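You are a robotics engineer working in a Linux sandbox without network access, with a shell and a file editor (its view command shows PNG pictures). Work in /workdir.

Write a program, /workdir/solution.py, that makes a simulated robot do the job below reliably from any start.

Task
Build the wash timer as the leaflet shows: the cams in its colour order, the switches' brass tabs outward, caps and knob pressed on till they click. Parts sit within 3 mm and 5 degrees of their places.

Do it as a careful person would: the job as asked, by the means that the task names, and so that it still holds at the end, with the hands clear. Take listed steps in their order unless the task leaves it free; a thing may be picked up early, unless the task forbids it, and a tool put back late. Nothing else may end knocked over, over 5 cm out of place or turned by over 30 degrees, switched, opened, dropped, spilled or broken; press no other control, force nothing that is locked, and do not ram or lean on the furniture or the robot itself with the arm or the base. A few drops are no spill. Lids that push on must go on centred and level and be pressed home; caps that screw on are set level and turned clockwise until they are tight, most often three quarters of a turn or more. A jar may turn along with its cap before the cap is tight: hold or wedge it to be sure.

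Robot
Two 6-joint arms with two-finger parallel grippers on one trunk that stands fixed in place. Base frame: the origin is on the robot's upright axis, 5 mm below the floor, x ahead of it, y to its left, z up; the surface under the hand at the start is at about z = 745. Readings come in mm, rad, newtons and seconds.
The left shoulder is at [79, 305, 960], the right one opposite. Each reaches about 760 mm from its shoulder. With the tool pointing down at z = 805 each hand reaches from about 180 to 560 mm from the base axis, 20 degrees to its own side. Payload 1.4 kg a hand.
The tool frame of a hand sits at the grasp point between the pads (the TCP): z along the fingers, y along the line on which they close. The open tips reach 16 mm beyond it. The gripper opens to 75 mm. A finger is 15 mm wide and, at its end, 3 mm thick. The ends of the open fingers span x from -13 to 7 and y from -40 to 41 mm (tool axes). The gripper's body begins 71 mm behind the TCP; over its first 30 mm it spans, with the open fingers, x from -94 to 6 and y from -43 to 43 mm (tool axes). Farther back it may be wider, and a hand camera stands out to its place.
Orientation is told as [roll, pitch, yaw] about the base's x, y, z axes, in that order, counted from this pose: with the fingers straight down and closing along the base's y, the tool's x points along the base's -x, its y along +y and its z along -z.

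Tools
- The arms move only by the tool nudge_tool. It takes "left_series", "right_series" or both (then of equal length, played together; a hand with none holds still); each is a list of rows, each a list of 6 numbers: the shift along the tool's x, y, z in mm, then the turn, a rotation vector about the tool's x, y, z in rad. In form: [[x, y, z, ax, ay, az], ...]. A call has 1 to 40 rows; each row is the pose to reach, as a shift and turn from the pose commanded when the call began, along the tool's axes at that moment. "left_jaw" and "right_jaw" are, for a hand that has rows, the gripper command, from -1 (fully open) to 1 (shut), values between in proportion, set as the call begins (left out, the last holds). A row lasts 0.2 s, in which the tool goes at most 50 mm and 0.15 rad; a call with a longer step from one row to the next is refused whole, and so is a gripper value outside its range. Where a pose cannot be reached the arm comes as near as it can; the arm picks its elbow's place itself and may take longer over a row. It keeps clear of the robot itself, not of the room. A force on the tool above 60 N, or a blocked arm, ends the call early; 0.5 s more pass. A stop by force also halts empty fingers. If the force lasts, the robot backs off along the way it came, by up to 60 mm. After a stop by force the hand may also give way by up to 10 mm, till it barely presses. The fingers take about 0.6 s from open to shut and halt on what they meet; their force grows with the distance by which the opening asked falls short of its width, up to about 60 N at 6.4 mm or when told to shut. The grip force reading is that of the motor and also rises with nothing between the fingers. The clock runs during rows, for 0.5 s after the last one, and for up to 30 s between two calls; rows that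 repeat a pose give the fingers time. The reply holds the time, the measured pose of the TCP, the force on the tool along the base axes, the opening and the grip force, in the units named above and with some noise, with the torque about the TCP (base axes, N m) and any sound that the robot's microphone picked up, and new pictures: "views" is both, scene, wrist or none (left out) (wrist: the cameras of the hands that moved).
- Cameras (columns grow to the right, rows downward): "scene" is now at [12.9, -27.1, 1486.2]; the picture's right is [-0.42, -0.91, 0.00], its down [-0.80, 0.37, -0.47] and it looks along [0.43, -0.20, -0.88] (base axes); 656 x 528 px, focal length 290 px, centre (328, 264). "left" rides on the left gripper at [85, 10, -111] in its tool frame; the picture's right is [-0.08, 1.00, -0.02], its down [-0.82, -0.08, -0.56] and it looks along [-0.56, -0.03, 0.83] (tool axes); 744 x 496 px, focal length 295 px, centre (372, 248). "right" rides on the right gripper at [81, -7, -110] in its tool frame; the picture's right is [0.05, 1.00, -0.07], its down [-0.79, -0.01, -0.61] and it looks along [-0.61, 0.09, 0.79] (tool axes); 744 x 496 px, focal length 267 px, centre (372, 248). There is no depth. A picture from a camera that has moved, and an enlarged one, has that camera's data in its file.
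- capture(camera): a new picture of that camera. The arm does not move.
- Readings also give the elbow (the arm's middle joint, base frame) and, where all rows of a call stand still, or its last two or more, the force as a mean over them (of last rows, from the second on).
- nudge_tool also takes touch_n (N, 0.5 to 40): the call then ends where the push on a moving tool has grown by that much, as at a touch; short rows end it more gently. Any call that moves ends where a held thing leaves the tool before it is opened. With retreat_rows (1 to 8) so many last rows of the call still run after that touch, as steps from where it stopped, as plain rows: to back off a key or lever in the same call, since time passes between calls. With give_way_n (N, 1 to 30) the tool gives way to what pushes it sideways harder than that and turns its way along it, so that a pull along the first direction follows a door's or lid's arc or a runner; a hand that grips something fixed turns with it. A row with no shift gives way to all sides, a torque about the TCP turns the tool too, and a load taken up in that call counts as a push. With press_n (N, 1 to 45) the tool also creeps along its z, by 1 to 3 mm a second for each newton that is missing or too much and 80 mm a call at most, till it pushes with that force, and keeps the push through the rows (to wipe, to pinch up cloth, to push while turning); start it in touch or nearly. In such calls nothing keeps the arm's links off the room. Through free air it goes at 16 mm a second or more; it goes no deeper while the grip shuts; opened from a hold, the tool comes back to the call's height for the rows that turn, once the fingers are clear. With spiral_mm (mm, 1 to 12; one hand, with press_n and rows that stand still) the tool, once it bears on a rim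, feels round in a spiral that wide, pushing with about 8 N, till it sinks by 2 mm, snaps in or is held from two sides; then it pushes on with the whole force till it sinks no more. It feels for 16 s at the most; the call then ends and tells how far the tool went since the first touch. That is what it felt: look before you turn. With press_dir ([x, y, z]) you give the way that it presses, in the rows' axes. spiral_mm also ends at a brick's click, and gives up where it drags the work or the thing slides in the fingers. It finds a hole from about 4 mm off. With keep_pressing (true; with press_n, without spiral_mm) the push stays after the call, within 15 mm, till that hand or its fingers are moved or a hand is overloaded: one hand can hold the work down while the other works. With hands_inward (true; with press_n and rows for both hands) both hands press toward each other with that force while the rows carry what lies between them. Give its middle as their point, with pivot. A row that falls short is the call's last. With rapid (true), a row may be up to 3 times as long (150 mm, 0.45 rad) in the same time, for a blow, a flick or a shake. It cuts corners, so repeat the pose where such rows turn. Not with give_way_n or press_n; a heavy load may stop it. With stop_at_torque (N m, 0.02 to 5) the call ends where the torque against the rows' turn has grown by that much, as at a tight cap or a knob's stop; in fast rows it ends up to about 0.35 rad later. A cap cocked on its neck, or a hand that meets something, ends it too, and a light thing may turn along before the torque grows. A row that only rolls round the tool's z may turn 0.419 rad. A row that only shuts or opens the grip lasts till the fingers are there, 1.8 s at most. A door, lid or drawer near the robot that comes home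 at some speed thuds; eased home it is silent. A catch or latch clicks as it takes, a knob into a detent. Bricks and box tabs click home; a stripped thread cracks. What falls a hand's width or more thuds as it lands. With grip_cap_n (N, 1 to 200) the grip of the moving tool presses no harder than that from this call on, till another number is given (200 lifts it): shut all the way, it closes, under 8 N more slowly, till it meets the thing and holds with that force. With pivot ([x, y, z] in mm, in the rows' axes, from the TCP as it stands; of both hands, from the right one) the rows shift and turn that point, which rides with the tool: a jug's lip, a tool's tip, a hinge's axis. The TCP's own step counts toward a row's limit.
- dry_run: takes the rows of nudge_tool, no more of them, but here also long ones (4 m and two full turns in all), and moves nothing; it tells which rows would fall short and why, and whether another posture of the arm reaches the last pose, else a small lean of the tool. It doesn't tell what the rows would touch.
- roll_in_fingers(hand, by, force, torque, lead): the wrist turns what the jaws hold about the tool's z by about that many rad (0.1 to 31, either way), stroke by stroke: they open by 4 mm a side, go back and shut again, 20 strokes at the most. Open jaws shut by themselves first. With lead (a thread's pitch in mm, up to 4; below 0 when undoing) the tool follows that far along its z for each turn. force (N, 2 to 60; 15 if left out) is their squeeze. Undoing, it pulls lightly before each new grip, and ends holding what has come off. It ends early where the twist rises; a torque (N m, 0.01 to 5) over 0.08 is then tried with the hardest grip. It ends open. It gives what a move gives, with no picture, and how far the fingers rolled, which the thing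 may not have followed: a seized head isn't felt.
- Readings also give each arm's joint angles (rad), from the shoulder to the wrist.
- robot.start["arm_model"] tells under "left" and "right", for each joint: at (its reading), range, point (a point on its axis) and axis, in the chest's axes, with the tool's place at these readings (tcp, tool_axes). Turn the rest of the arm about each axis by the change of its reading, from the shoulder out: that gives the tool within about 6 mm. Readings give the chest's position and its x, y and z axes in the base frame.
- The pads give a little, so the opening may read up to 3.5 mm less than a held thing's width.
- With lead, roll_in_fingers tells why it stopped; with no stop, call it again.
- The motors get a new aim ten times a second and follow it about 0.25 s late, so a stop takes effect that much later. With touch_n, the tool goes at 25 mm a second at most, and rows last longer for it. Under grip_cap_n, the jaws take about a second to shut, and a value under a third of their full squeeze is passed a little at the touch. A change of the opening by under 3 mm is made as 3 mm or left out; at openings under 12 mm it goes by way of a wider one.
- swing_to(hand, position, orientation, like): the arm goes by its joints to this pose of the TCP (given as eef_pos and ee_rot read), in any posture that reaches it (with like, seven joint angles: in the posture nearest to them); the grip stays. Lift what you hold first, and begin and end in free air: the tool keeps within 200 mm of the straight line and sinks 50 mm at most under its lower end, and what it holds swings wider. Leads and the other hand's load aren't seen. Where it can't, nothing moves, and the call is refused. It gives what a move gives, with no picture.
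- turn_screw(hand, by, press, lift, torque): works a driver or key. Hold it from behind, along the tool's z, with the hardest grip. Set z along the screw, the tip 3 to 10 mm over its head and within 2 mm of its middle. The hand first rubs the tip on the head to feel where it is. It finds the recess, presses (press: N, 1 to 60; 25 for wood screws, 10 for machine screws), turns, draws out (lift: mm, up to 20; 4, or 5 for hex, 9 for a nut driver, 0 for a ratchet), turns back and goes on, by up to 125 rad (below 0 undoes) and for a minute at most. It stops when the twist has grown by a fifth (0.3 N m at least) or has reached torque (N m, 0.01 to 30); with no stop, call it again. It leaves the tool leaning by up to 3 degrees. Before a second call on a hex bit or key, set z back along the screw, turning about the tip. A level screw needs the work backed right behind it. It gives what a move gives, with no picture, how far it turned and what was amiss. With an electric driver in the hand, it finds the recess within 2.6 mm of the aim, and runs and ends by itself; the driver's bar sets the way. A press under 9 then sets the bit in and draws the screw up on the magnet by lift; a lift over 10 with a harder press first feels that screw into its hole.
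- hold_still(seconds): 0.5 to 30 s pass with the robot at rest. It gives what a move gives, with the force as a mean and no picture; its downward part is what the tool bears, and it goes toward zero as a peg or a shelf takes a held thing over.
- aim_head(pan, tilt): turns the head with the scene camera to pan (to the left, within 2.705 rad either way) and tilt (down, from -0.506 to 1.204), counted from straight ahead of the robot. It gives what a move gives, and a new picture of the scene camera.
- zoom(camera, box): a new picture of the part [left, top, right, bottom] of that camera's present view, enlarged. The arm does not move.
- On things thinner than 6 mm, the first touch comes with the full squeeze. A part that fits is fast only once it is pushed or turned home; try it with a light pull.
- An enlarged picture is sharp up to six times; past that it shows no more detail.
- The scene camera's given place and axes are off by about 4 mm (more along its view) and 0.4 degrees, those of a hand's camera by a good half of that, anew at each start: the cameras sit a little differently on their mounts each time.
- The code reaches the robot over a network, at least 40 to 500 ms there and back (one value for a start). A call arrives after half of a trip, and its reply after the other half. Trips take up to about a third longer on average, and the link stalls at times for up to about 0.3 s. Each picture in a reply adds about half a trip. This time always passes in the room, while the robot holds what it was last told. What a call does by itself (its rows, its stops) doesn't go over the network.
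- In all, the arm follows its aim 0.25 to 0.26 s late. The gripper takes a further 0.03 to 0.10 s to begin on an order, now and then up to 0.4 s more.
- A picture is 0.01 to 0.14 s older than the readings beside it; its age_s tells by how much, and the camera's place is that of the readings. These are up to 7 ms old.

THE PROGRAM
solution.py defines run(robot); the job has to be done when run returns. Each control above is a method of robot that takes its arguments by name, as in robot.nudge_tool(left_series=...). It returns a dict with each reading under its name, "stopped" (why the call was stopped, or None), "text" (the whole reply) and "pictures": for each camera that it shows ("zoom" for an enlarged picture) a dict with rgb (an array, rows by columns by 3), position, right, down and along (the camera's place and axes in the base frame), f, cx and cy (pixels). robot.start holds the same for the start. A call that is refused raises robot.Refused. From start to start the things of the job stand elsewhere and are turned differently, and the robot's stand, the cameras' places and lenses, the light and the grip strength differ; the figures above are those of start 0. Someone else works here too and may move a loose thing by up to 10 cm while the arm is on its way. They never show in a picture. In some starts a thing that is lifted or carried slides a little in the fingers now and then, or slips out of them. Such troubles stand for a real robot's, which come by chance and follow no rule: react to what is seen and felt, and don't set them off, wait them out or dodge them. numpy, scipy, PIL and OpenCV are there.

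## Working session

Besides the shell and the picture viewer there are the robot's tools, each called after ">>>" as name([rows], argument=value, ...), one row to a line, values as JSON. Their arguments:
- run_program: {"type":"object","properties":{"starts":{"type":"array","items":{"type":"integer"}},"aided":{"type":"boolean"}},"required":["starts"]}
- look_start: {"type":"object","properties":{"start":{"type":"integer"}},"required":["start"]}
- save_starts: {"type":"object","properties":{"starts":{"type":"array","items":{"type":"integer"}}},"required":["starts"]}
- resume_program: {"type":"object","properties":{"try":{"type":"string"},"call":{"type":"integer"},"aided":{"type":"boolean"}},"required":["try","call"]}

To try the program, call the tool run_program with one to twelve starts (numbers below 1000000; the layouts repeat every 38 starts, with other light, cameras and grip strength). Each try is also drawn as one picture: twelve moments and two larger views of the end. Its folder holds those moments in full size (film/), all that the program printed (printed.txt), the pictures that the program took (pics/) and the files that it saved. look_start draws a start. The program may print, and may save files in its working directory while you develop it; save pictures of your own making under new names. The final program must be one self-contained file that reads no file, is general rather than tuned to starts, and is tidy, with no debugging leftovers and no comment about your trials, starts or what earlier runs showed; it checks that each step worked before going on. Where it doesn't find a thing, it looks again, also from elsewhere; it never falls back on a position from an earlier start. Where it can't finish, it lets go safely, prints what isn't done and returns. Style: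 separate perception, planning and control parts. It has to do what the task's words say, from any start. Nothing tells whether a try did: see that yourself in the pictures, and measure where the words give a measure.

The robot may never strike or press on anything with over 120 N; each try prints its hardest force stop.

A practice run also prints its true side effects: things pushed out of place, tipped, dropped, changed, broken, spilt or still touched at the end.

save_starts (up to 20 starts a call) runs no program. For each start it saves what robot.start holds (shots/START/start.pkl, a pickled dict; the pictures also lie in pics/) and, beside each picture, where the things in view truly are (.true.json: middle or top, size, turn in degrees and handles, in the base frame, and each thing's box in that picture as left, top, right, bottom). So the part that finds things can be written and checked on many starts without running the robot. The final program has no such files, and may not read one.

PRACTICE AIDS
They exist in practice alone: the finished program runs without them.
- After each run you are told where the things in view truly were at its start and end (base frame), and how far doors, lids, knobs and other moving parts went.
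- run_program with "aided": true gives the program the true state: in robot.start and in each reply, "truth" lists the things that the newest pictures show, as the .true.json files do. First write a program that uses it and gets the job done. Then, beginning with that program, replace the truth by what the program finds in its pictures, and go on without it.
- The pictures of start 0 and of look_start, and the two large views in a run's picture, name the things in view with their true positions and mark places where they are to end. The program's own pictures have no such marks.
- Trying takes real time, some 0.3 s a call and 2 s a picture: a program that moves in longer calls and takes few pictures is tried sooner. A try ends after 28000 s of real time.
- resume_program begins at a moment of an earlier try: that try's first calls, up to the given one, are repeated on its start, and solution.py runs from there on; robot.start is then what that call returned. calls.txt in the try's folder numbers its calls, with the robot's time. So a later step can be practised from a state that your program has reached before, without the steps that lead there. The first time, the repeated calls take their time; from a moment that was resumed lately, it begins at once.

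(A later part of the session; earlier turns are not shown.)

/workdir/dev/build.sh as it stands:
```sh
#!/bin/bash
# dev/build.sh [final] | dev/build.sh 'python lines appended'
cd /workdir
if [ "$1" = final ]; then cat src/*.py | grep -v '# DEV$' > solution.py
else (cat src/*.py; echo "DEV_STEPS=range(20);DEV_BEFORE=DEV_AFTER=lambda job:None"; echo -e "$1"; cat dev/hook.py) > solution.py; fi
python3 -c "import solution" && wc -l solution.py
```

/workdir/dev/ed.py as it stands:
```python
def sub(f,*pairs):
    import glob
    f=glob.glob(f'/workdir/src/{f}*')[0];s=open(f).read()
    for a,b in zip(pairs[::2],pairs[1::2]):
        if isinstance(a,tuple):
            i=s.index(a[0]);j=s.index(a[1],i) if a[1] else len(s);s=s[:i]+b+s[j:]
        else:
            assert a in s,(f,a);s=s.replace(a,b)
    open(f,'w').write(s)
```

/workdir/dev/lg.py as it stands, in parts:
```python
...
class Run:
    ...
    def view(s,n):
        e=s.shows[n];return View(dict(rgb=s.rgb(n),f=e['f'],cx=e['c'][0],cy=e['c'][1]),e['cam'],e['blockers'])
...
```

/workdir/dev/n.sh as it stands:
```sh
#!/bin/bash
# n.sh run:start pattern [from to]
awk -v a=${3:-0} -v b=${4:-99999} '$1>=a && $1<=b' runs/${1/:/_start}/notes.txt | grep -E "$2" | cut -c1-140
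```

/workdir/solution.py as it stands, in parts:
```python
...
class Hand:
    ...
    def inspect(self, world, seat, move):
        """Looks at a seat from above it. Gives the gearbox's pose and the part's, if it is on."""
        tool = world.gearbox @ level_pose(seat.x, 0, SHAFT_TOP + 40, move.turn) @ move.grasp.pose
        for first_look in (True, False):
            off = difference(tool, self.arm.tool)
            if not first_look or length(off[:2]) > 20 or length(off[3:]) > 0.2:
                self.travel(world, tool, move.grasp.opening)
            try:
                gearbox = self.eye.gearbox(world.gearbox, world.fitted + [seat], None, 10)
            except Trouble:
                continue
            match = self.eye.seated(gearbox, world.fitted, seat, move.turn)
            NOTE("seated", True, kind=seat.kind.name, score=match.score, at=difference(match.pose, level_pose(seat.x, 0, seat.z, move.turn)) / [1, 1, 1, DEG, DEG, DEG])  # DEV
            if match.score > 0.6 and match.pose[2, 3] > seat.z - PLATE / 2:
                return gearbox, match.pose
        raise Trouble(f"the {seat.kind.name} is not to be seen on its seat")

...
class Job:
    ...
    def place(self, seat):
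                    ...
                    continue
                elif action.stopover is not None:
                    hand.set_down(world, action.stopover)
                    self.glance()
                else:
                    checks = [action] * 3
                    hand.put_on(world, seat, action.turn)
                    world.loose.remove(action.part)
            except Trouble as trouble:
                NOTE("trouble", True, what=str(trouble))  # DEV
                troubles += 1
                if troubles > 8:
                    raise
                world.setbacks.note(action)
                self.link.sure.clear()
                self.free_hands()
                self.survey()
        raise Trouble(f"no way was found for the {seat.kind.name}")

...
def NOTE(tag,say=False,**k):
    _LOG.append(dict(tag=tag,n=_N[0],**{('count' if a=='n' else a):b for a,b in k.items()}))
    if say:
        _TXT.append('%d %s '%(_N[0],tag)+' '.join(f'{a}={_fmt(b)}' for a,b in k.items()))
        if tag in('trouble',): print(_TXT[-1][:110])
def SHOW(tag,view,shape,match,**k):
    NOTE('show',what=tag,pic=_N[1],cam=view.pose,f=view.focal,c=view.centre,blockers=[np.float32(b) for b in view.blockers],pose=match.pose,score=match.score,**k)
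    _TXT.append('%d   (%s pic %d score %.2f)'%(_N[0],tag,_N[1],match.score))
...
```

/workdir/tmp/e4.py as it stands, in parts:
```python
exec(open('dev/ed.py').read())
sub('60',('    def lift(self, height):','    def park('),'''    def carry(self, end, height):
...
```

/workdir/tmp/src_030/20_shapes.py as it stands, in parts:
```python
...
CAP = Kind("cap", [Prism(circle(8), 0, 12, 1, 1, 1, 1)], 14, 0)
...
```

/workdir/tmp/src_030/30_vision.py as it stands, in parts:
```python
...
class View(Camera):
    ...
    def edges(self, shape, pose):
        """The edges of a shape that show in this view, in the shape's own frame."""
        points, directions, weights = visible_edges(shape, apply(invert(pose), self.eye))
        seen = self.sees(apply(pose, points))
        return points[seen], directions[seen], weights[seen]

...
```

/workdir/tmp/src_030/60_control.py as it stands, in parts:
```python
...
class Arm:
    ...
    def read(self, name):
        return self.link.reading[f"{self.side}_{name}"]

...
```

```bash
cd /workdir && for s in 114 117; do dev/n.sh 031:$s . 80 150 | cut -c1-200; done; cat dev/ov.py
```

```text
80   (lying pic 52 score 0.96)
80 seen2 d=[0.67 -0.96 0.12 -0.08 -0.08 -0.19] miss=[-0.54 0.45 0.13 -0.00 -0.01 -0.40]
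81 down miss=[-0.71 -0.70 0.63 -0.19 0.18 -0.31]
84   (held pic 53 score 0.91)
84 taken w=15.10 d=[-0.18 0.16 -0.48 0.10 0.10 -0.04]
87   (held pic 54 score 0.95)
88   (free pic 55 score 0.00)
90 down miss=[-4.53 -2.95 0.91 -0.84 1.13 0.44]
107 survey g=0.92 n=20 of=20 trays=[458.8 -524.4 -13.5 589.6 33.3 -15.5] low=[(0.67, 'ratchet wheel')]
120 survey g=0.92 n=20 of=20 trays=[459.3 -524.4 -13.5 589.6 33.3 -15.5] low=[(0.66, 'ratchet wheel')]
124   (lying pic 83 score 0.97)
124 seen d=[0.43 1.65 -0.58 0.14 -0.01 -0.43]
126   (lying pic 84 score 0.32)
141 survey g=0.92 n=20 of=20 trays=[459.3 -524.4 -13.5 589.6 33.3 -15.5] low=[(0.66, 'ratchet wheel')]
143   (lying pic 98 score 0.90)
143 seen d=[-0.37 3.19 1.62 0.08 -0.03 -0.65]
145   (lying pic 99 score 0.93)
145 seen2 d=[-0.62 -0.70 -1.34 0.05 -0.02 -0.18] miss=[1.07 -1.73 3.52 -0.08 -0.57 -0.27]
146 down miss=[0.84 -0.79 -0.15 0.02 -0.05 -0.00]
149   (held pic 100 score 0.87)
149 taken w=29.00 d=[0.46 0.07 -0.82 0.12 0.38 -0.00]
80   (lying pic 52 score 0.91)
80 seen2 d=[0.69 0.84 -0.23 -0.05 -0.04 0.15] miss=[2.77 2.09 1.99 -0.11 -0.16 0.36]
82 down miss=[-0.36 0.71 1.24 -0.09 -0.08 0.14]
85   (held pic 53 score 0.89)
85 taken w=14.90 d=[0.28 0.05 -1.49 -0.08 -0.34 -0.49]
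88   (held pic 54 score 0.89)
89   (free pic 55 score 0.00)
91 down miss=[-3.05 -5.32 0.53 -1.26 0.86 -0.07]
108 survey g=0.94 n=20 of=20 trays=[548.1 -405.8 13.8 451.4 142.1 8.76] low=[(0.73, 'ratchet wheel')]
121 survey g=0.94 n=20 of=20 trays=[548.1 -405.8 13.8 451.4 142.1 8.76] low=[(0.73, 'ratchet wheel')]
123   (lying pic 82 score 0.95)
123 seen d=[1.76 1.25 0.66 0.34 0.07 -1.22]
127   (lying pic 84 score 0.30)
142 survey g=0.94 n=20 of=20 trays=[548.1 -405.8 13.8 451.4 142.1 8.76] low=[(0.73, 'ratchet wheel')]
144   (lying pic 98 score 0.94)
144 seen d=[-1.24 0.31 2.50 -0.12 0.04 0.02]
146   (lying pic 99 score 0.92)
146 seen2 d=[0.37 0.04 -0.46 -0.08 0.06 -0.36] miss=[0.85 0.77 -1.71 0.03 0.17 -0.37]
148 down miss=[-0.70 0.63 0.26 0.10 0.09 0.06]
exec(open('dev/lg.py').read())
# ov.py cols width run:start pics : whole pictures with the fit drawn
ims=[];W=int(sys.argv[2])
for a in sys.argv[3:]:
    if ':' in a: R=Run(a);continue
    n=int(a);ims.append(cv2.resize(R.over(n) if n in R.shows else R.rgb(n),(W,W*2//3),interpolation=cv2.INTER_AREA))
mont(ims,int(sys.argv[1]),'tmp/m.png',1)
```

```bash
cd /workdir && python3 dev/ov.py 2 500 031:114 83 84 031:117 82 84; python3 - <<'E'
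exec(open('/workdir/dev/lg.py').read())
for s in (114,117):
    r=Run(f'031:{s}');e=r.shows[84];c=[x for x in r.L if x['tag']=='call' and x['n']<e['n'] and 'right_ee_rot' in x['reply']][-1]['reply'];print(c['right_ee_rot'],c['left_ee_rot'],c['right_gripper_width'])
    v=r.view(84);print(len(v.edges(CAP.shape,e['guess'])[0]),len(r.view(83 if s==114 else 82).edges(CAP.shape,e['guess'])[0]))
E
sed -n '/^def fit/,/^def /p' src/30_vision.py
```

```text
[-0.03, -0.049, -1.648] [-0.042, -0.183, 0.038] 24.1
94 93
[-0.009, 0.017, -1.53] [0.044, -0.159, 0.815] 24.0
95 94
def fit(view, shape, guess, freedom, reaches=(8, 5, 3, 2, 2), axes=np.eye(3), expected=None):
    """Draws a shape onto the edges near it.

    freedom tells how far it may shift along and turn about the given axes, from the pose in which
    it is expected, or else from the guess.
    """
    expected = guess if expected is None else expected
    frame = np.kron(np.eye(2), axes)
    prior = frame @ np.diag(1 / np.square(freedom)) @ frame.T
    pose = guess
    for reach in reaches:
        points, directions, weights = view.edges(shape, pose)
        if len(points) < 10:
            return Match(guess, 0.0)
        pixels, tangents = view.trace(pose, points, directions)
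        normals = tangents[:, ::-1] * [1, -1]
        offsets, quality = view.edges_near(pixels, tangents, normals, reach)
        for scale in reach / np.array([2, 3, 4]):
            placed = apply(pose, points)
            misses = offsets - ((view.project(placed) - pixels) * normals).sum(1)[:, None]
            trust = quality / (1 + (misses / scale) ** 2) ** 2
            best = np.arange(len(points)), trust.argmax(1)
            misses, trust = misses[best], trust[best] * weights / (2 * scale) ** 2
            local = (placed - view.eye) @ view.pose[:3, :3]
            pull = np.c_[normals, -(normals * local[:, :2]).sum(1) / local[:, 2]]
            pull = pull * view.focal / local[:, 2:] @ view.pose[:3, :3].T
            jacobian = np.c_[pull, np.cross(placed - pose[:3, 3], pull)]
            stiffness = jacobian.T @ (jacobian * trust[:, None]) + prior
            step = np.linalg.solve(
                stiffness, jacobian.T @ (trust * misses) - prior @ difference(pose, expected))
            pose = make_pose(from_rotvec(step[3:]) @ pose[:3, :3], pose[:3, 3] + step[:3])
    tolerance = max(1.0, 0.3 * view.focal / view.depth(pose[:3, 3]))
    found = (np.abs(misses) < tolerance) & (trust > 0)
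    return Match(pose, found @ weights / weights.sum())


def slide(view, shape, guess, reach, turns=(0.0,), keep=1, blur=2.0):
```

View /workdir/tmp/m.png

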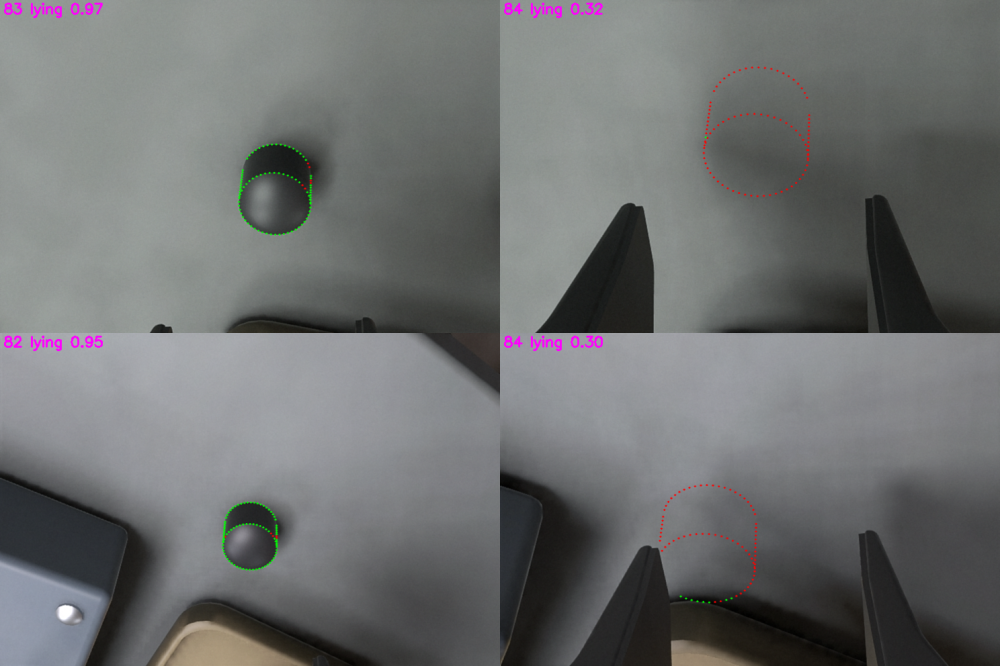

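```bash
cd /workdir && dev/build.sh final && awk 'length>100' solution.py; grep -n -i "DEV\b\|NOTE(\|SHOW(\|open(\|pickle\|truth\|trial\|print(" solution.py; cat dev/lint.py; python3 dev/lint.py; sed -n 1,45p solution.py; grep -n "#" solution.py | grep -v "# ===" | cut -c1-150 | sed 's/  */ /g'
```

```text
2639 solution.py
440:    return GEARBOX.shape + [Prism(footprint(seat.kind, seat.pose), seat.z,
835:def footprint(kind, pose):
873:                distance_to(footprint(other.kind, other.pose), part.place) > 3 for other in parts):
881:    half = length(footprint(kind, np.eye(4))).max() + reach + 3
1007:    outline = footprint(kind, np.eye(4))
1123:        outline = footprint(held.kind, spot)
1223:    def note(self, action):
1252:        return [footprint(TRAY, tray) for tray in self.trays]
1255:        return [footprint(part.kind, part.pose) for part in self.loose if part.sure]
1258:        return [part for part in self.loose if distance_to(footprint(TRAY, tray), part.place) < 0]
1271:                 if distance_to(footprint(TRAY, tray), self.gearbox[:3, 3]) > 0]
1288:        taken = [footprint(GEARBOX, self.gearbox), behind_leaflet[:, :2], *self.part_outlines()]
1294:        self.known_table = outline_of(np.vstack([self.known_table, footprint(GEARBOX, self.gearbox),
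1313:        blocks = [(pose, footprint(kind, np.eye(4)), kind.height) for kind, pose in things]
1459:    return at_height(along_outline(footprint(kind, np.eye(4)), 6)[0], 1)
1594:        gyration = 0.9 * length(footprint(self.part.kind, np.eye(4))).mean()
2284:        world.reserved.append(footprint(held.kind, spot))
2592:                world.setbacks.note(action)
2631:        print(f"All parts are on, but {flaws}." if flaws else "The timer is built.")
2634:        print(f"Stopped: {trouble}. Not fitted: {', '.join(left) or 'nothing'}.")
2639:        print(f"The hands could not be drawn back: {trouble}.")
import ast, builtins, sys, re, symtable
src=open('solution.py').read()
tree=ast.parse(src)
import importlib.util
spec=importlib.util.spec_from_file_location('sol','solution.py'); m=importlib.util.module_from_spec(spec); sys.modules['sol']=m; spec.loader.exec_module(m)
def walk(t):
    for s in t.get_symbols():
        if s.is_global() and s.is_referenced() and not hasattr(m,s.get_name()) and not hasattr(builtins,s.get_name()):
            print('UNDEFINED',t.get_name(),s.get_name())
        if t.get_type()=='function' and s.is_local() and not s.is_referenced() and not s.get_name().startswith('_') and s.get_name() not in ('self','.0'):
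            if not any(s.get_name() in [x.get_name() for x in c.get_symbols()] for c in allc(t)): print('unused local',t.get_name(),s.get_name())
    for c in t.get_children(): walk(c)
def allc(t):
    for c in t.get_children():
        yield c; yield from allc(c)
walk(symtable.symtable(src,'s','exec'))
words=re.findall(r'\w+',src)
from collections import Counter
cnt=Counter(words)
defs=set()
for n in ast.walk(tree):
    if isinstance(n,(ast.FunctionDef,ast.ClassDef)): defs.add(n.name)
    if isinstance(n,ast.Name) and isinstance(n.ctx,ast.Store): defs.add(n.id)
    if isinstance(n,ast.Attribute) and isinstance(n.ctx,ast.Store): defs.add(n.attr)
    if isinstance(n,ast.alias): defs.add(n.asname or n.name)
print('used once:',sorted(d for d in defs if cnt[d]==1))
import numpy as np, cv2, scipy.ndimage, scipy.optimize
from scipy.spatial.transform import Rotation
known=set(defs)
for o in (np,np.ndarray,np.linalg,cv2,scipy.ndimage,scipy.optimize,Rotation,list,dict,str,set,Counter,np.fft): known|=set(dir(o))
print('odd attrs:',sorted({n.attr for n in ast.walk(tree) if isinstance(n,ast.Attribute)}-known))
# arity check of calls to own functions / methods by name
sigs={}
for n in ast.walk(tree):
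    if isinstance(n,ast.FunctionDef):
        a=n.args; names=[x.arg for x in a.args if x.arg not in('self','cls')]
        sigs.setdefault(n.name,[]).append((len(names)-len(a.defaults), 99 if a.vararg else len(names), names, a.kwarg))
for n in ast.walk(tree):
    if isinstance(n,ast.Call):
        name=n.func.id if isinstance(n.func,ast.Name) else n.func.attr if isinstance(n.func,ast.Attribute) else None
        if name in sigs and not any(isinstance(a,ast.Starred) for a in n.args):
            k=len(n.args)+len(n.keywords)
            if not any(lo<=k<=hi or kw for lo,hi,_,kw in sigs[name]): print('arity',n.lineno,name,k,sigs[name])
print('long lines:',sum(len(l)>100 for l in src.split('\n')))
UNDEFINED top k
UNDEFINED top step
UNDEFINED top x
UNDEFINED top colour
UNDEFINED top notches
unused local between way
unused local genexpr k
unused local genexpr k
unused local face_edges z
unused local solids_of pose
unused local best_turn directions
unused local true_turn pose
unused local track turns
unused local track sight
unused local track blur
unused local find_trays brightness
unused local find_trays shifts
unused local name_colours rgb
unused local misses model
unused local view tile
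unused local view row
unused local seated turn
unused local parts_in tray
unused local obstacles without
unused local obstacles seat
unused local obstacles sides
unused local hand_solids opening
unused local hand_solids sign
unused local hand_spheres thick
unused local likeness apart
unused local grasp_costs rise
unused local by_turn costs
unused local free_spots rim
unused local add_stopovers stand_in
unused local rate everything
unused local play back
unused local paced marks
unused local move speed
unused local place trouble
used once: []
odd attrs: ['Refused', 'at', 'capture', 'fun', 'next_fast_len']
arity 58 eye 1 [(0, 0, [], None)]
arity 578 eye 1 [(0, 0, [], None)]
arity 803 eye 1 [(0, 0, [], None)]
arity 1153 eye 1 [(0, 0, [], None)]
arity 1154 eye 1 [(0, 0, [], None)]
arity 585 eye 1 [(0, 0, [], None)]
arity 1007 eye 1 [(0, 0, [], None)]
arity 678 circle 5 [(1, 3, ['radius', 'x', 'y'], None)]
arity 968 eye 1 [(0, 0, [], None)]
arity 1313 eye 1 [(0, 0, [], None)]
arity 1459 eye 1 [(0, 0, [], None)]
arity 2000 eye 1 [(0, 0, [], None)]
arity 2328 eye 1 [(0, 0, [], None)]
arity 881 eye 1 [(0, 0, [], None)]
arity 1594 eye 1 [(0, 0, [], None)]
long lines: 0
"""Builds the wash timer with two soft arms, a head camera and two hand cameras.

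Lengths are in mm, angles in rad, forces in N. A pose is a 4 x 4 matrix in the base frame.
The file has five parts: geometry, perception, planning, control and the job itself.
"""
from collections import Counter
from contextlib import suppress
from copy import copy
from dataclasses import dataclass, field, replace
from functools import cache
from itertools import product

import cv2
import numpy as np
from scipy import fft
from scipy.optimize import least_squares, linear_sum_assignment
from scipy.spatial import ConvexHull
from scipy.spatial.transform import Rotation

# ==================================================================================================
# GEOMETRY
# ==================================================================================================

DEG = np.pi / 180
UP = np.array([0.0, 0.0, 1.0])
SIDES = ("left", "right")
SHOULDERS = {"left": np.array([60.0, 300.0, 960.0]), "right": np.array([60.0, -300.0, 960.0])}


class Trouble(Exception):
    """A step did not work out."""


def rot_x(angle):
    c, s = np.cos(angle), np.sin(angle)
    return np.array([[1, 0, 0], [0, c, -s], [0, s, c]])


def rot_y(angle):
    c, s = np.cos(angle), np.sin(angle)
    return np.array([[c, 0, s], [0, 1, 0], [-s, 0, c]])


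def rot_z(angle):
    c, s = np.cos(angle), np.sin(angle)
21:# GEOMETRY
228:# PERCEPTION: the shapes of things
316:PLATE = 8.0 # thickness of all flat parts
317:DECK, PLINTH = 38.0, 46.0 # heights on the gearbox
322:NOTCHES = { # from and to, in degrees round each cam
404:TRAY_PEGS = [circle(4.5, x, 89.5) for x in (-32.5, 22.5)] # in the tray of the small parts
414: period: float # turn after which it is the same; 0 if round
445:# PERCEPTION: fitting shapes to the edges in a picture
463: power += 12 + 4 * min(float(np.median(power[::5, ::5])), 15) # the picture's grain
683:# PERCEPTION: finding the things on the table
689:LYING = np.array([4, 4, 2, 0.01, 0.01, 0.1]) # freedom of a thing that lies on the table
791: if kind in (CAP, KNOB): # their top and foot are easily confused
943:# PERCEPTION: where the hands truly are
1002:# PERCEPTION: looking with the head and with the hands
1145:# PLANNING
1149:TIP = np.array([-3.5, 0.0, 16.0]) # middle of the fingers' ends, in the tool frame
1152:TRAVEL_HEIGHT = 175.0 # clears the gearbox
1153:BASE_PLATE = (np.eye(4), rectangle(-120, -442, 170, 442), 905.0) # of the robot, with a margin
1154:MAST = (np.eye(4), rectangle(-200, -110, 70, 110), 1600.0) # which bears the robot's head
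1243: reserved: list = field(default_factory=list) # outlines within which nothing is set down
1244: known_table: np.ndarray = field(default_factory=lambda: np.zeros((0, 2))) # an outline
1340: x0 -= np.interp(-z, [-16, 3], [2, 15]) # the backs of the fingers need more room
1366: bite = TIP + [min(5.5, 9 * tilt), 0, 0] # tilted fingers bite with their low corner
1384: azimuth: float # in the part's frame
1385: lift: float = 0.0 # above the usual height
1522: HIGH_GRIP = 5.0 # gets a cap or the knob away from a tray's rim
1577: rotation: np.ndarray # of the tool
1578: handle: np.ndarray # where the fingers press, in the part's frame
1629: core = rim * (1 - 5 / length(rim))[:, None] # the ends may brush along a tray's rim
1657: hands: list = field(default_factory=list) # pairs of a tool's pose and an opening
1658: blockers: list = field(default_factory=list) # loose parts that have to make room
1715: handle: np.ndarray # where it is held, as a pose in its frame
1750: on_corner = np.abs(np.abs(wrap(AZIMUTHS, np.pi)) - 30 * DEG) < 25 * DEG # of the flat
1906:# CONTROL: moving the arms
1938: STIFFNESS = np.array([80, 80, 80, 10, 10, 10]) * 1000.0 # N mm per rad
1939: SLACK = np.array([0.22, 0.08, 0.05, 0.12, 0.13, 0.1]) * DEG # between motor and link
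1940: # How far the command has to lead a joint that turns down (first row) or up (second row):
1941: # without load, and for each N m that weight puts on it.
1946: LAGS = np.array([0, 0, 0, 0.4, 0.4, 0.4]) # in rows
2034: if free and here[2] > 42 * DEG: # a nearly straight arm follows only loosely
2119:# CONTROL: what a hand does with the parts
2126: pose: np.ndarray # of the part, in the tool frame
2146: self.drift = np.zeros(3) # between this hand's sight and the head's
2156: with suppress(Trouble): # a view from short of the posture may do as well
2215: widest = grasp.width + (-0.3 if grasp.kind in DISCS else 1.5) # discs sink into the pads
2334: drift = np.zeros(2) # of the part from where it is aimed
2444:# THE JOB
2448: OUTLOOKS = [(1.6, 0.0), (2.1, -0.3), (2.1, 0.3)] # bearing of the parked arms, head's turn
2454: self.parked = dict.fromkeys(SIDES) # each arm's bearing, while it is parked
```

```bash
cd /workdir && grep -v '# DEV$' src/60_control.py; sed -n '/^def read_leaflet/,/^def /p' src/40_finding.py
```

```text
# ==================================================================================================
# CONTROL: moving the arms
# ==================================================================================================

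class Link:
    """The robot, its latest readings and joint commands, and how many parts have clicked on."""

    def __init__(self, robot):
        self.robot, self.reading, self.clicks = robot, robot.start, 0
        self.forget_commands()

    def forget_commands(self):
        """After a stop the robot aims both arms anew; sure holds the arms set right since."""
        self.commands, self.sure = {}, set()

    def act(self, name, **arguments):
        try:
            self.reading = getattr(self.robot, name)(**arguments)
        except self.robot.Refused as refusal:
            raise Trouble(f"{name} was refused: {refusal}") from refusal
        heard = str(self.reading.get("heard"))
        self.clicks += ("snap" in heard or "click" in heard) - ("pop" in heard)
        return self.reading

    def picture(self, camera, box=None):
        if box is None:
            return self.robot.capture(camera=camera)["pictures"][camera]
        return self.robot.zoom(camera=camera, box=[float(edge) for edge in box])["pictures"]["zoom"]


class Arm:
    """One arm, commanded joint by joint so that the friction of each can be made up for."""

    STIFFNESS = np.array([80, 80, 80, 10, 10, 10]) * 1000.0           # N mm per rad
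    SLACK = np.array([0.22, 0.08, 0.05, 0.12, 0.13, 0.1]) * DEG       # between motor and link
    # How far the command has to lead a joint that turns down (first row) or up (second row):
    # without load, and for each N m that weight puts on it.
    LEADS = np.array([[-0.55, -0.3, -0.3, -0.8, -0.75, -0.75],
                      [0.55, 0.35, 0.25, 0.8, 0.75, 0.75]]) * DEG
    LEADS_BY_LOAD = np.array([[0, -0.18, -0.18, -0.3, -1.5, 0],
                              [0, 0.11, 0.11, -0.3, -1.5, 0]]) * DEG
    LAGS = np.array([0, 0, 0, 0.4, 0.4, 0.4])                         # in rows
    FINEST = 0.04 * DEG
    ROWS, PAYLOAD = 40, 13.7

    def __init__(self, link, side):
        self.link, self.side, self.ideal = link, side, Kinematics(side)
        picture = link.robot.start["pictures"].get(side) or link.picture(side)
        self.lens = picture["f"], (picture["cx"], picture["cy"]), np.shape(picture["rgb"])[1::-1]
        self.model = ArmModel(self.ideal, invert(self.read_pose) @ camera_pose(picture))
        self.learnt_leads = np.zeros((2, 6))

    def read(self, name):
        return self.link.reading[f"{self.side}_{name}"]

    @property
    def read_pose(self):
        rotation = Rotation.from_euler("xyz", self.read("ee_rot")).as_matrix()
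        return make_pose(rotation @ rot_y(np.pi), self.read("eef_pos"))

    @property
    def motors(self):
        return np.delete(self.read("joint angles"), 2)

    @property
    def command(self):
        return self.link.commands.get(self.side, self.motors)

    @property
    def joints(self):
        strain = np.clip((self.command - self.motors) / (0.25 * DEG), -1, 1)
        return self.motors - self.SLACK * strain

    @property
    def tool(self):
        return self.model.tool(self.joints)

    @property
    def camera(self):
        return Camera(self.tool @ self.model.mount, *self.lens)

    @property
    def opening(self):
        return self.read("gripper_width")

    def play(self, commands, opening=None):
        """Sends joint commands as rows of tool poses."""
        rows = [self.command]
        for command in commands:
            step = difference(self.ideal.forward(command), self.ideal.forward(rows[-1]))
            count = 1 + int(max(length(step[:3]) / 45, length(step[3:]) / 0.137))
            rows += list(np.linspace(rows[-1], command, count + 1)[1:])
        for first in range(1, len(rows), self.ROWS):
            batch = rows[first:first + self.ROWS]
            back = invert(self.ideal.forward(self.command))
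            steps = [difference(back @ self.ideal.forward(joints), np.eye(4)) for joints in batch]
            order = {f"{self.side}_series": [step.tolist() for step in steps]}
            if opening is not None:
                order[f"{self.side}_jaw"] = float(np.clip(1 - 2 * opening / FULL_OPENING, -1, 1))
            reply = self.link.act("nudge_tool", **order)
            self.link.commands[self.side] = batch[-1]
            short = "".join(reply[key] for key in reply if "out of reach" in key)
            if amiss := reply["stopped"] or short:
                self.link.forget_commands()
                raise Trouble(f"the {self.side} arm stopped short: {amiss}")

    def lead(self, joints, ways):
        """How far the commands lie ahead of joints that turn down (-1), rest (0) or turn up (1)."""
        down, up = (self.LEADS + self.LEADS_BY_LOAD * self.ideal.weight_torques(joints)
                    + self.learnt_leads)
        return (up + down) / 2 + ways * (up - down) / 2

    def strain(self, joints, force):
        """How far the commands have to lie off the joints for the fingertips to exert a force."""
        return force @ self.model.jacobian(joints, TIP)[:3] / self.STIFFNESS

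    def follow(self, path, opening=None, free=True, force=(0, 0, 0)):
        """Leads the joints along a path. In free air, it learns their friction on the way."""
        here, ways = self.joints, np.zeros(6)
        commands = [here + self.lead(here, ways) + self.strain(here, force)]
        for joints, ahead in zip(path, [*path[1:], path[-1]]):
            turning = np.abs(joints - here) > self.FINEST
            ways = np.where(turning, np.sign(joints - here), ways)
            here = np.where(turning, joints, here)
            commands.append(here + self.lead(here, ways) + self.strain(here, force)
                            + self.LAGS * (ahead - joints))
        self.play(commands + commands[-1:], opening)
        if free and length(difference(self.model.tool(here), self.tool)[:3]) > 35:
            raise Trouble(f"something holds the {self.side} arm up")
        if free and here[2] > 42 * DEG:           # a nearly straight arm follows only loosely
            short = np.stack([ways < 0, ways > 0]) * (here - self.joints)
            self.learnt_leads = np.clip(self.learnt_leads + 0.3 * short, -0.7 * DEG, 0.7 * DEG)

    def paced(self, poses, speed):
        """Joint angles, one set a row, along closely spaced poses at a top speed in mm/s."""
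        steps = np.array([difference(*pair) for pair in zip(poses[1:], poses)])
        way = np.r_[0, np.cumsum(np.maximum(length(steps[:, :3]), 330 * length(steps[:, 3:])))]
        strides = np.ones(1) * min(5, 0.2 * speed)
        while strides.sum() < way[-1]:
            from_end = np.minimum(np.arange(len(strides) + 1), np.arange(len(strides) + 1)[::-1])
            strides = np.minimum(5 + 12 * from_end, 0.2 * speed)
        joints = np.array([self.model.joints(pose) for pose in poses])
        marks = np.cumsum(strides) / strides.sum() * way[-1]
        return list(np.stack([np.interp(marks, way, angles) for angles in joints.T], 1))

    def line(self, start, end, speed):
        return self.paced(between(start, end, 16), speed)

    def move(self, *tools, speed=60, free=True):
        """Goes straight to each of some poses."""
        self.follow([joints for start, end in zip((self.tool, *tools), tools)
                     for joints in self.line(start, end, speed)], free=free)

    def settle(self, tool, tolerance):
        """Goes on correcting until the tool is within tolerance of a pose."""
        for _ in range(4):
            miss = difference(tool, self.tool)
            if max(length(miss[:3]), 80 * length(miss[3:])) < tolerance:
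                return
            self.move(tool)

    def travel(self, tool, height, opening=None):
        """Goes straight up to a height, across, and straight down to a pose."""
        def lifted(pose):
            return raised(pose, max(0.0, height - pose[2, 3]))

        if self.tool[2, 3] < height - 10:
            self.move(lifted(self.tool), speed=150, free=self.side in self.link.sure)
        if self.side not in self.link.sure:
            self.fix_command()
        start, end = (self.model.joints(lifted(pose)) for pose in (self.tool, tool))
        across = [lifted(self.model.tool(joints)) for joints in np.linspace(start, end, 30)]
        path = self.paced([self.tool, *across], 220) + self.line(lifted(tool), tool, 130)
        self.follow(path, opening)

    def fix_command(self):
        """Rows count from the last command, which is not told; a swing on the spot sets it."""
        joints = self.ideal.clipped(self.joints, 5 * DEG)
        pose = self.ideal.forward(joints)
        angles = Rotation.from_matrix(pose[:3, :3] @ rot_y(np.pi)).as_euler("xyz")
        self.link.act("swing_to", hand=self.side, position=pose[:3, 3].tolist(),
                      orientation=angles.tolist(), like=np.insert(joints, 2, 0).tolist())
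        self.link.commands[self.side] = joints
        self.link.sure.add(self.side)

    def grip(self, opening):
        """Works the fingers while the joints rest."""
        self.play([self.joints + self.lead(self.joints, 0)] * 3, opening)

    def push(self, joints, force):
        """Strains with the fingertips against what holds the joints at these angles."""
        strain = self.strain(joints, force)
        command = joints + strain + self.lead(joints, np.clip(strain / DEG, -1, 1))
        count = 2 + int(np.abs(command - self.command).max() / DEG)
        self.play([*np.linspace(self.command, command, count), command])

    def carry(self, end, height):
        """Takes a heavy load to a pose, feeling for the force that keeps it about this high."""
        weight, count = 3.0, 3 + int(length(difference(end, self.tool)[:3]) / 30)
        for pose in [self.tool] * 6 + between(self.tool, end, count):
            aloft = raised(pose, height)
            self.follow(self.line(self.tool, aloft, 25), free=False, force=weight * UP)
            weight = np.clip(weight + 0.12 * (aloft[2, 3] - self.tool[2, 3]), 0, self.PAYLOAD)
        self.follow(self.line(self.tool, end, 15), free=False, force=weight * UP)
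        self.push(self.model.joints(end), np.zeros(3))

    def park(self, height, bearing):
        """Moves aside, out of the head camera's view."""
        bearing = -self.ideal.sign * bearing
        spot = self.ideal.shoulder + [*polar(260, bearing), 10]
        self.travel(tool_pose(spot, bearing, 0), height)
def read_leaflet(view, leaflet):
    """The cams' colours from the bottom up, as steps 3 to 8 call for them."""
    samples = []
    for step in range(3, 9):
        left, bottom, right, top = leaflet_panel(step)
        icon = circle(4, right - 11, top - 8.7) * [1, 0.6] + [0, 0.4 * (top - 8.7)]
        cam, paper = (view.colour(apply(leaflet, at_height(outline, 0)))
                      for outline in (icon, circle(3, left + 10, bottom + 8)))
        samples.append(cam / paper)
    return name_colours(samples)
```

```bash
cd /workdir && cat > tmp/e.py <<'E'
exec(open('dev/ed.py').read())
sub('80','''            except Trouble as trouble:
                NOTE("trouble", True, what=str(trouble))  # DEV
''','''            except Trouble:
                NOTE("trouble", True, what=str(__import__("sys").exc_info()[1]))  # DEV
''')
E
python3 tmp/e.py && dev/build.sh final && grep -c "DEV\|NOTE(\|SHOW(" solution.py; rm -rf tmp/src_032; cp -r src tmp/src_032; cp solution.py tmp/final_032.py; md5sum solution.py
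```

```text
2639 solution.py
0
a87fd15b755ca4bade334291831bafed  solution.py
```

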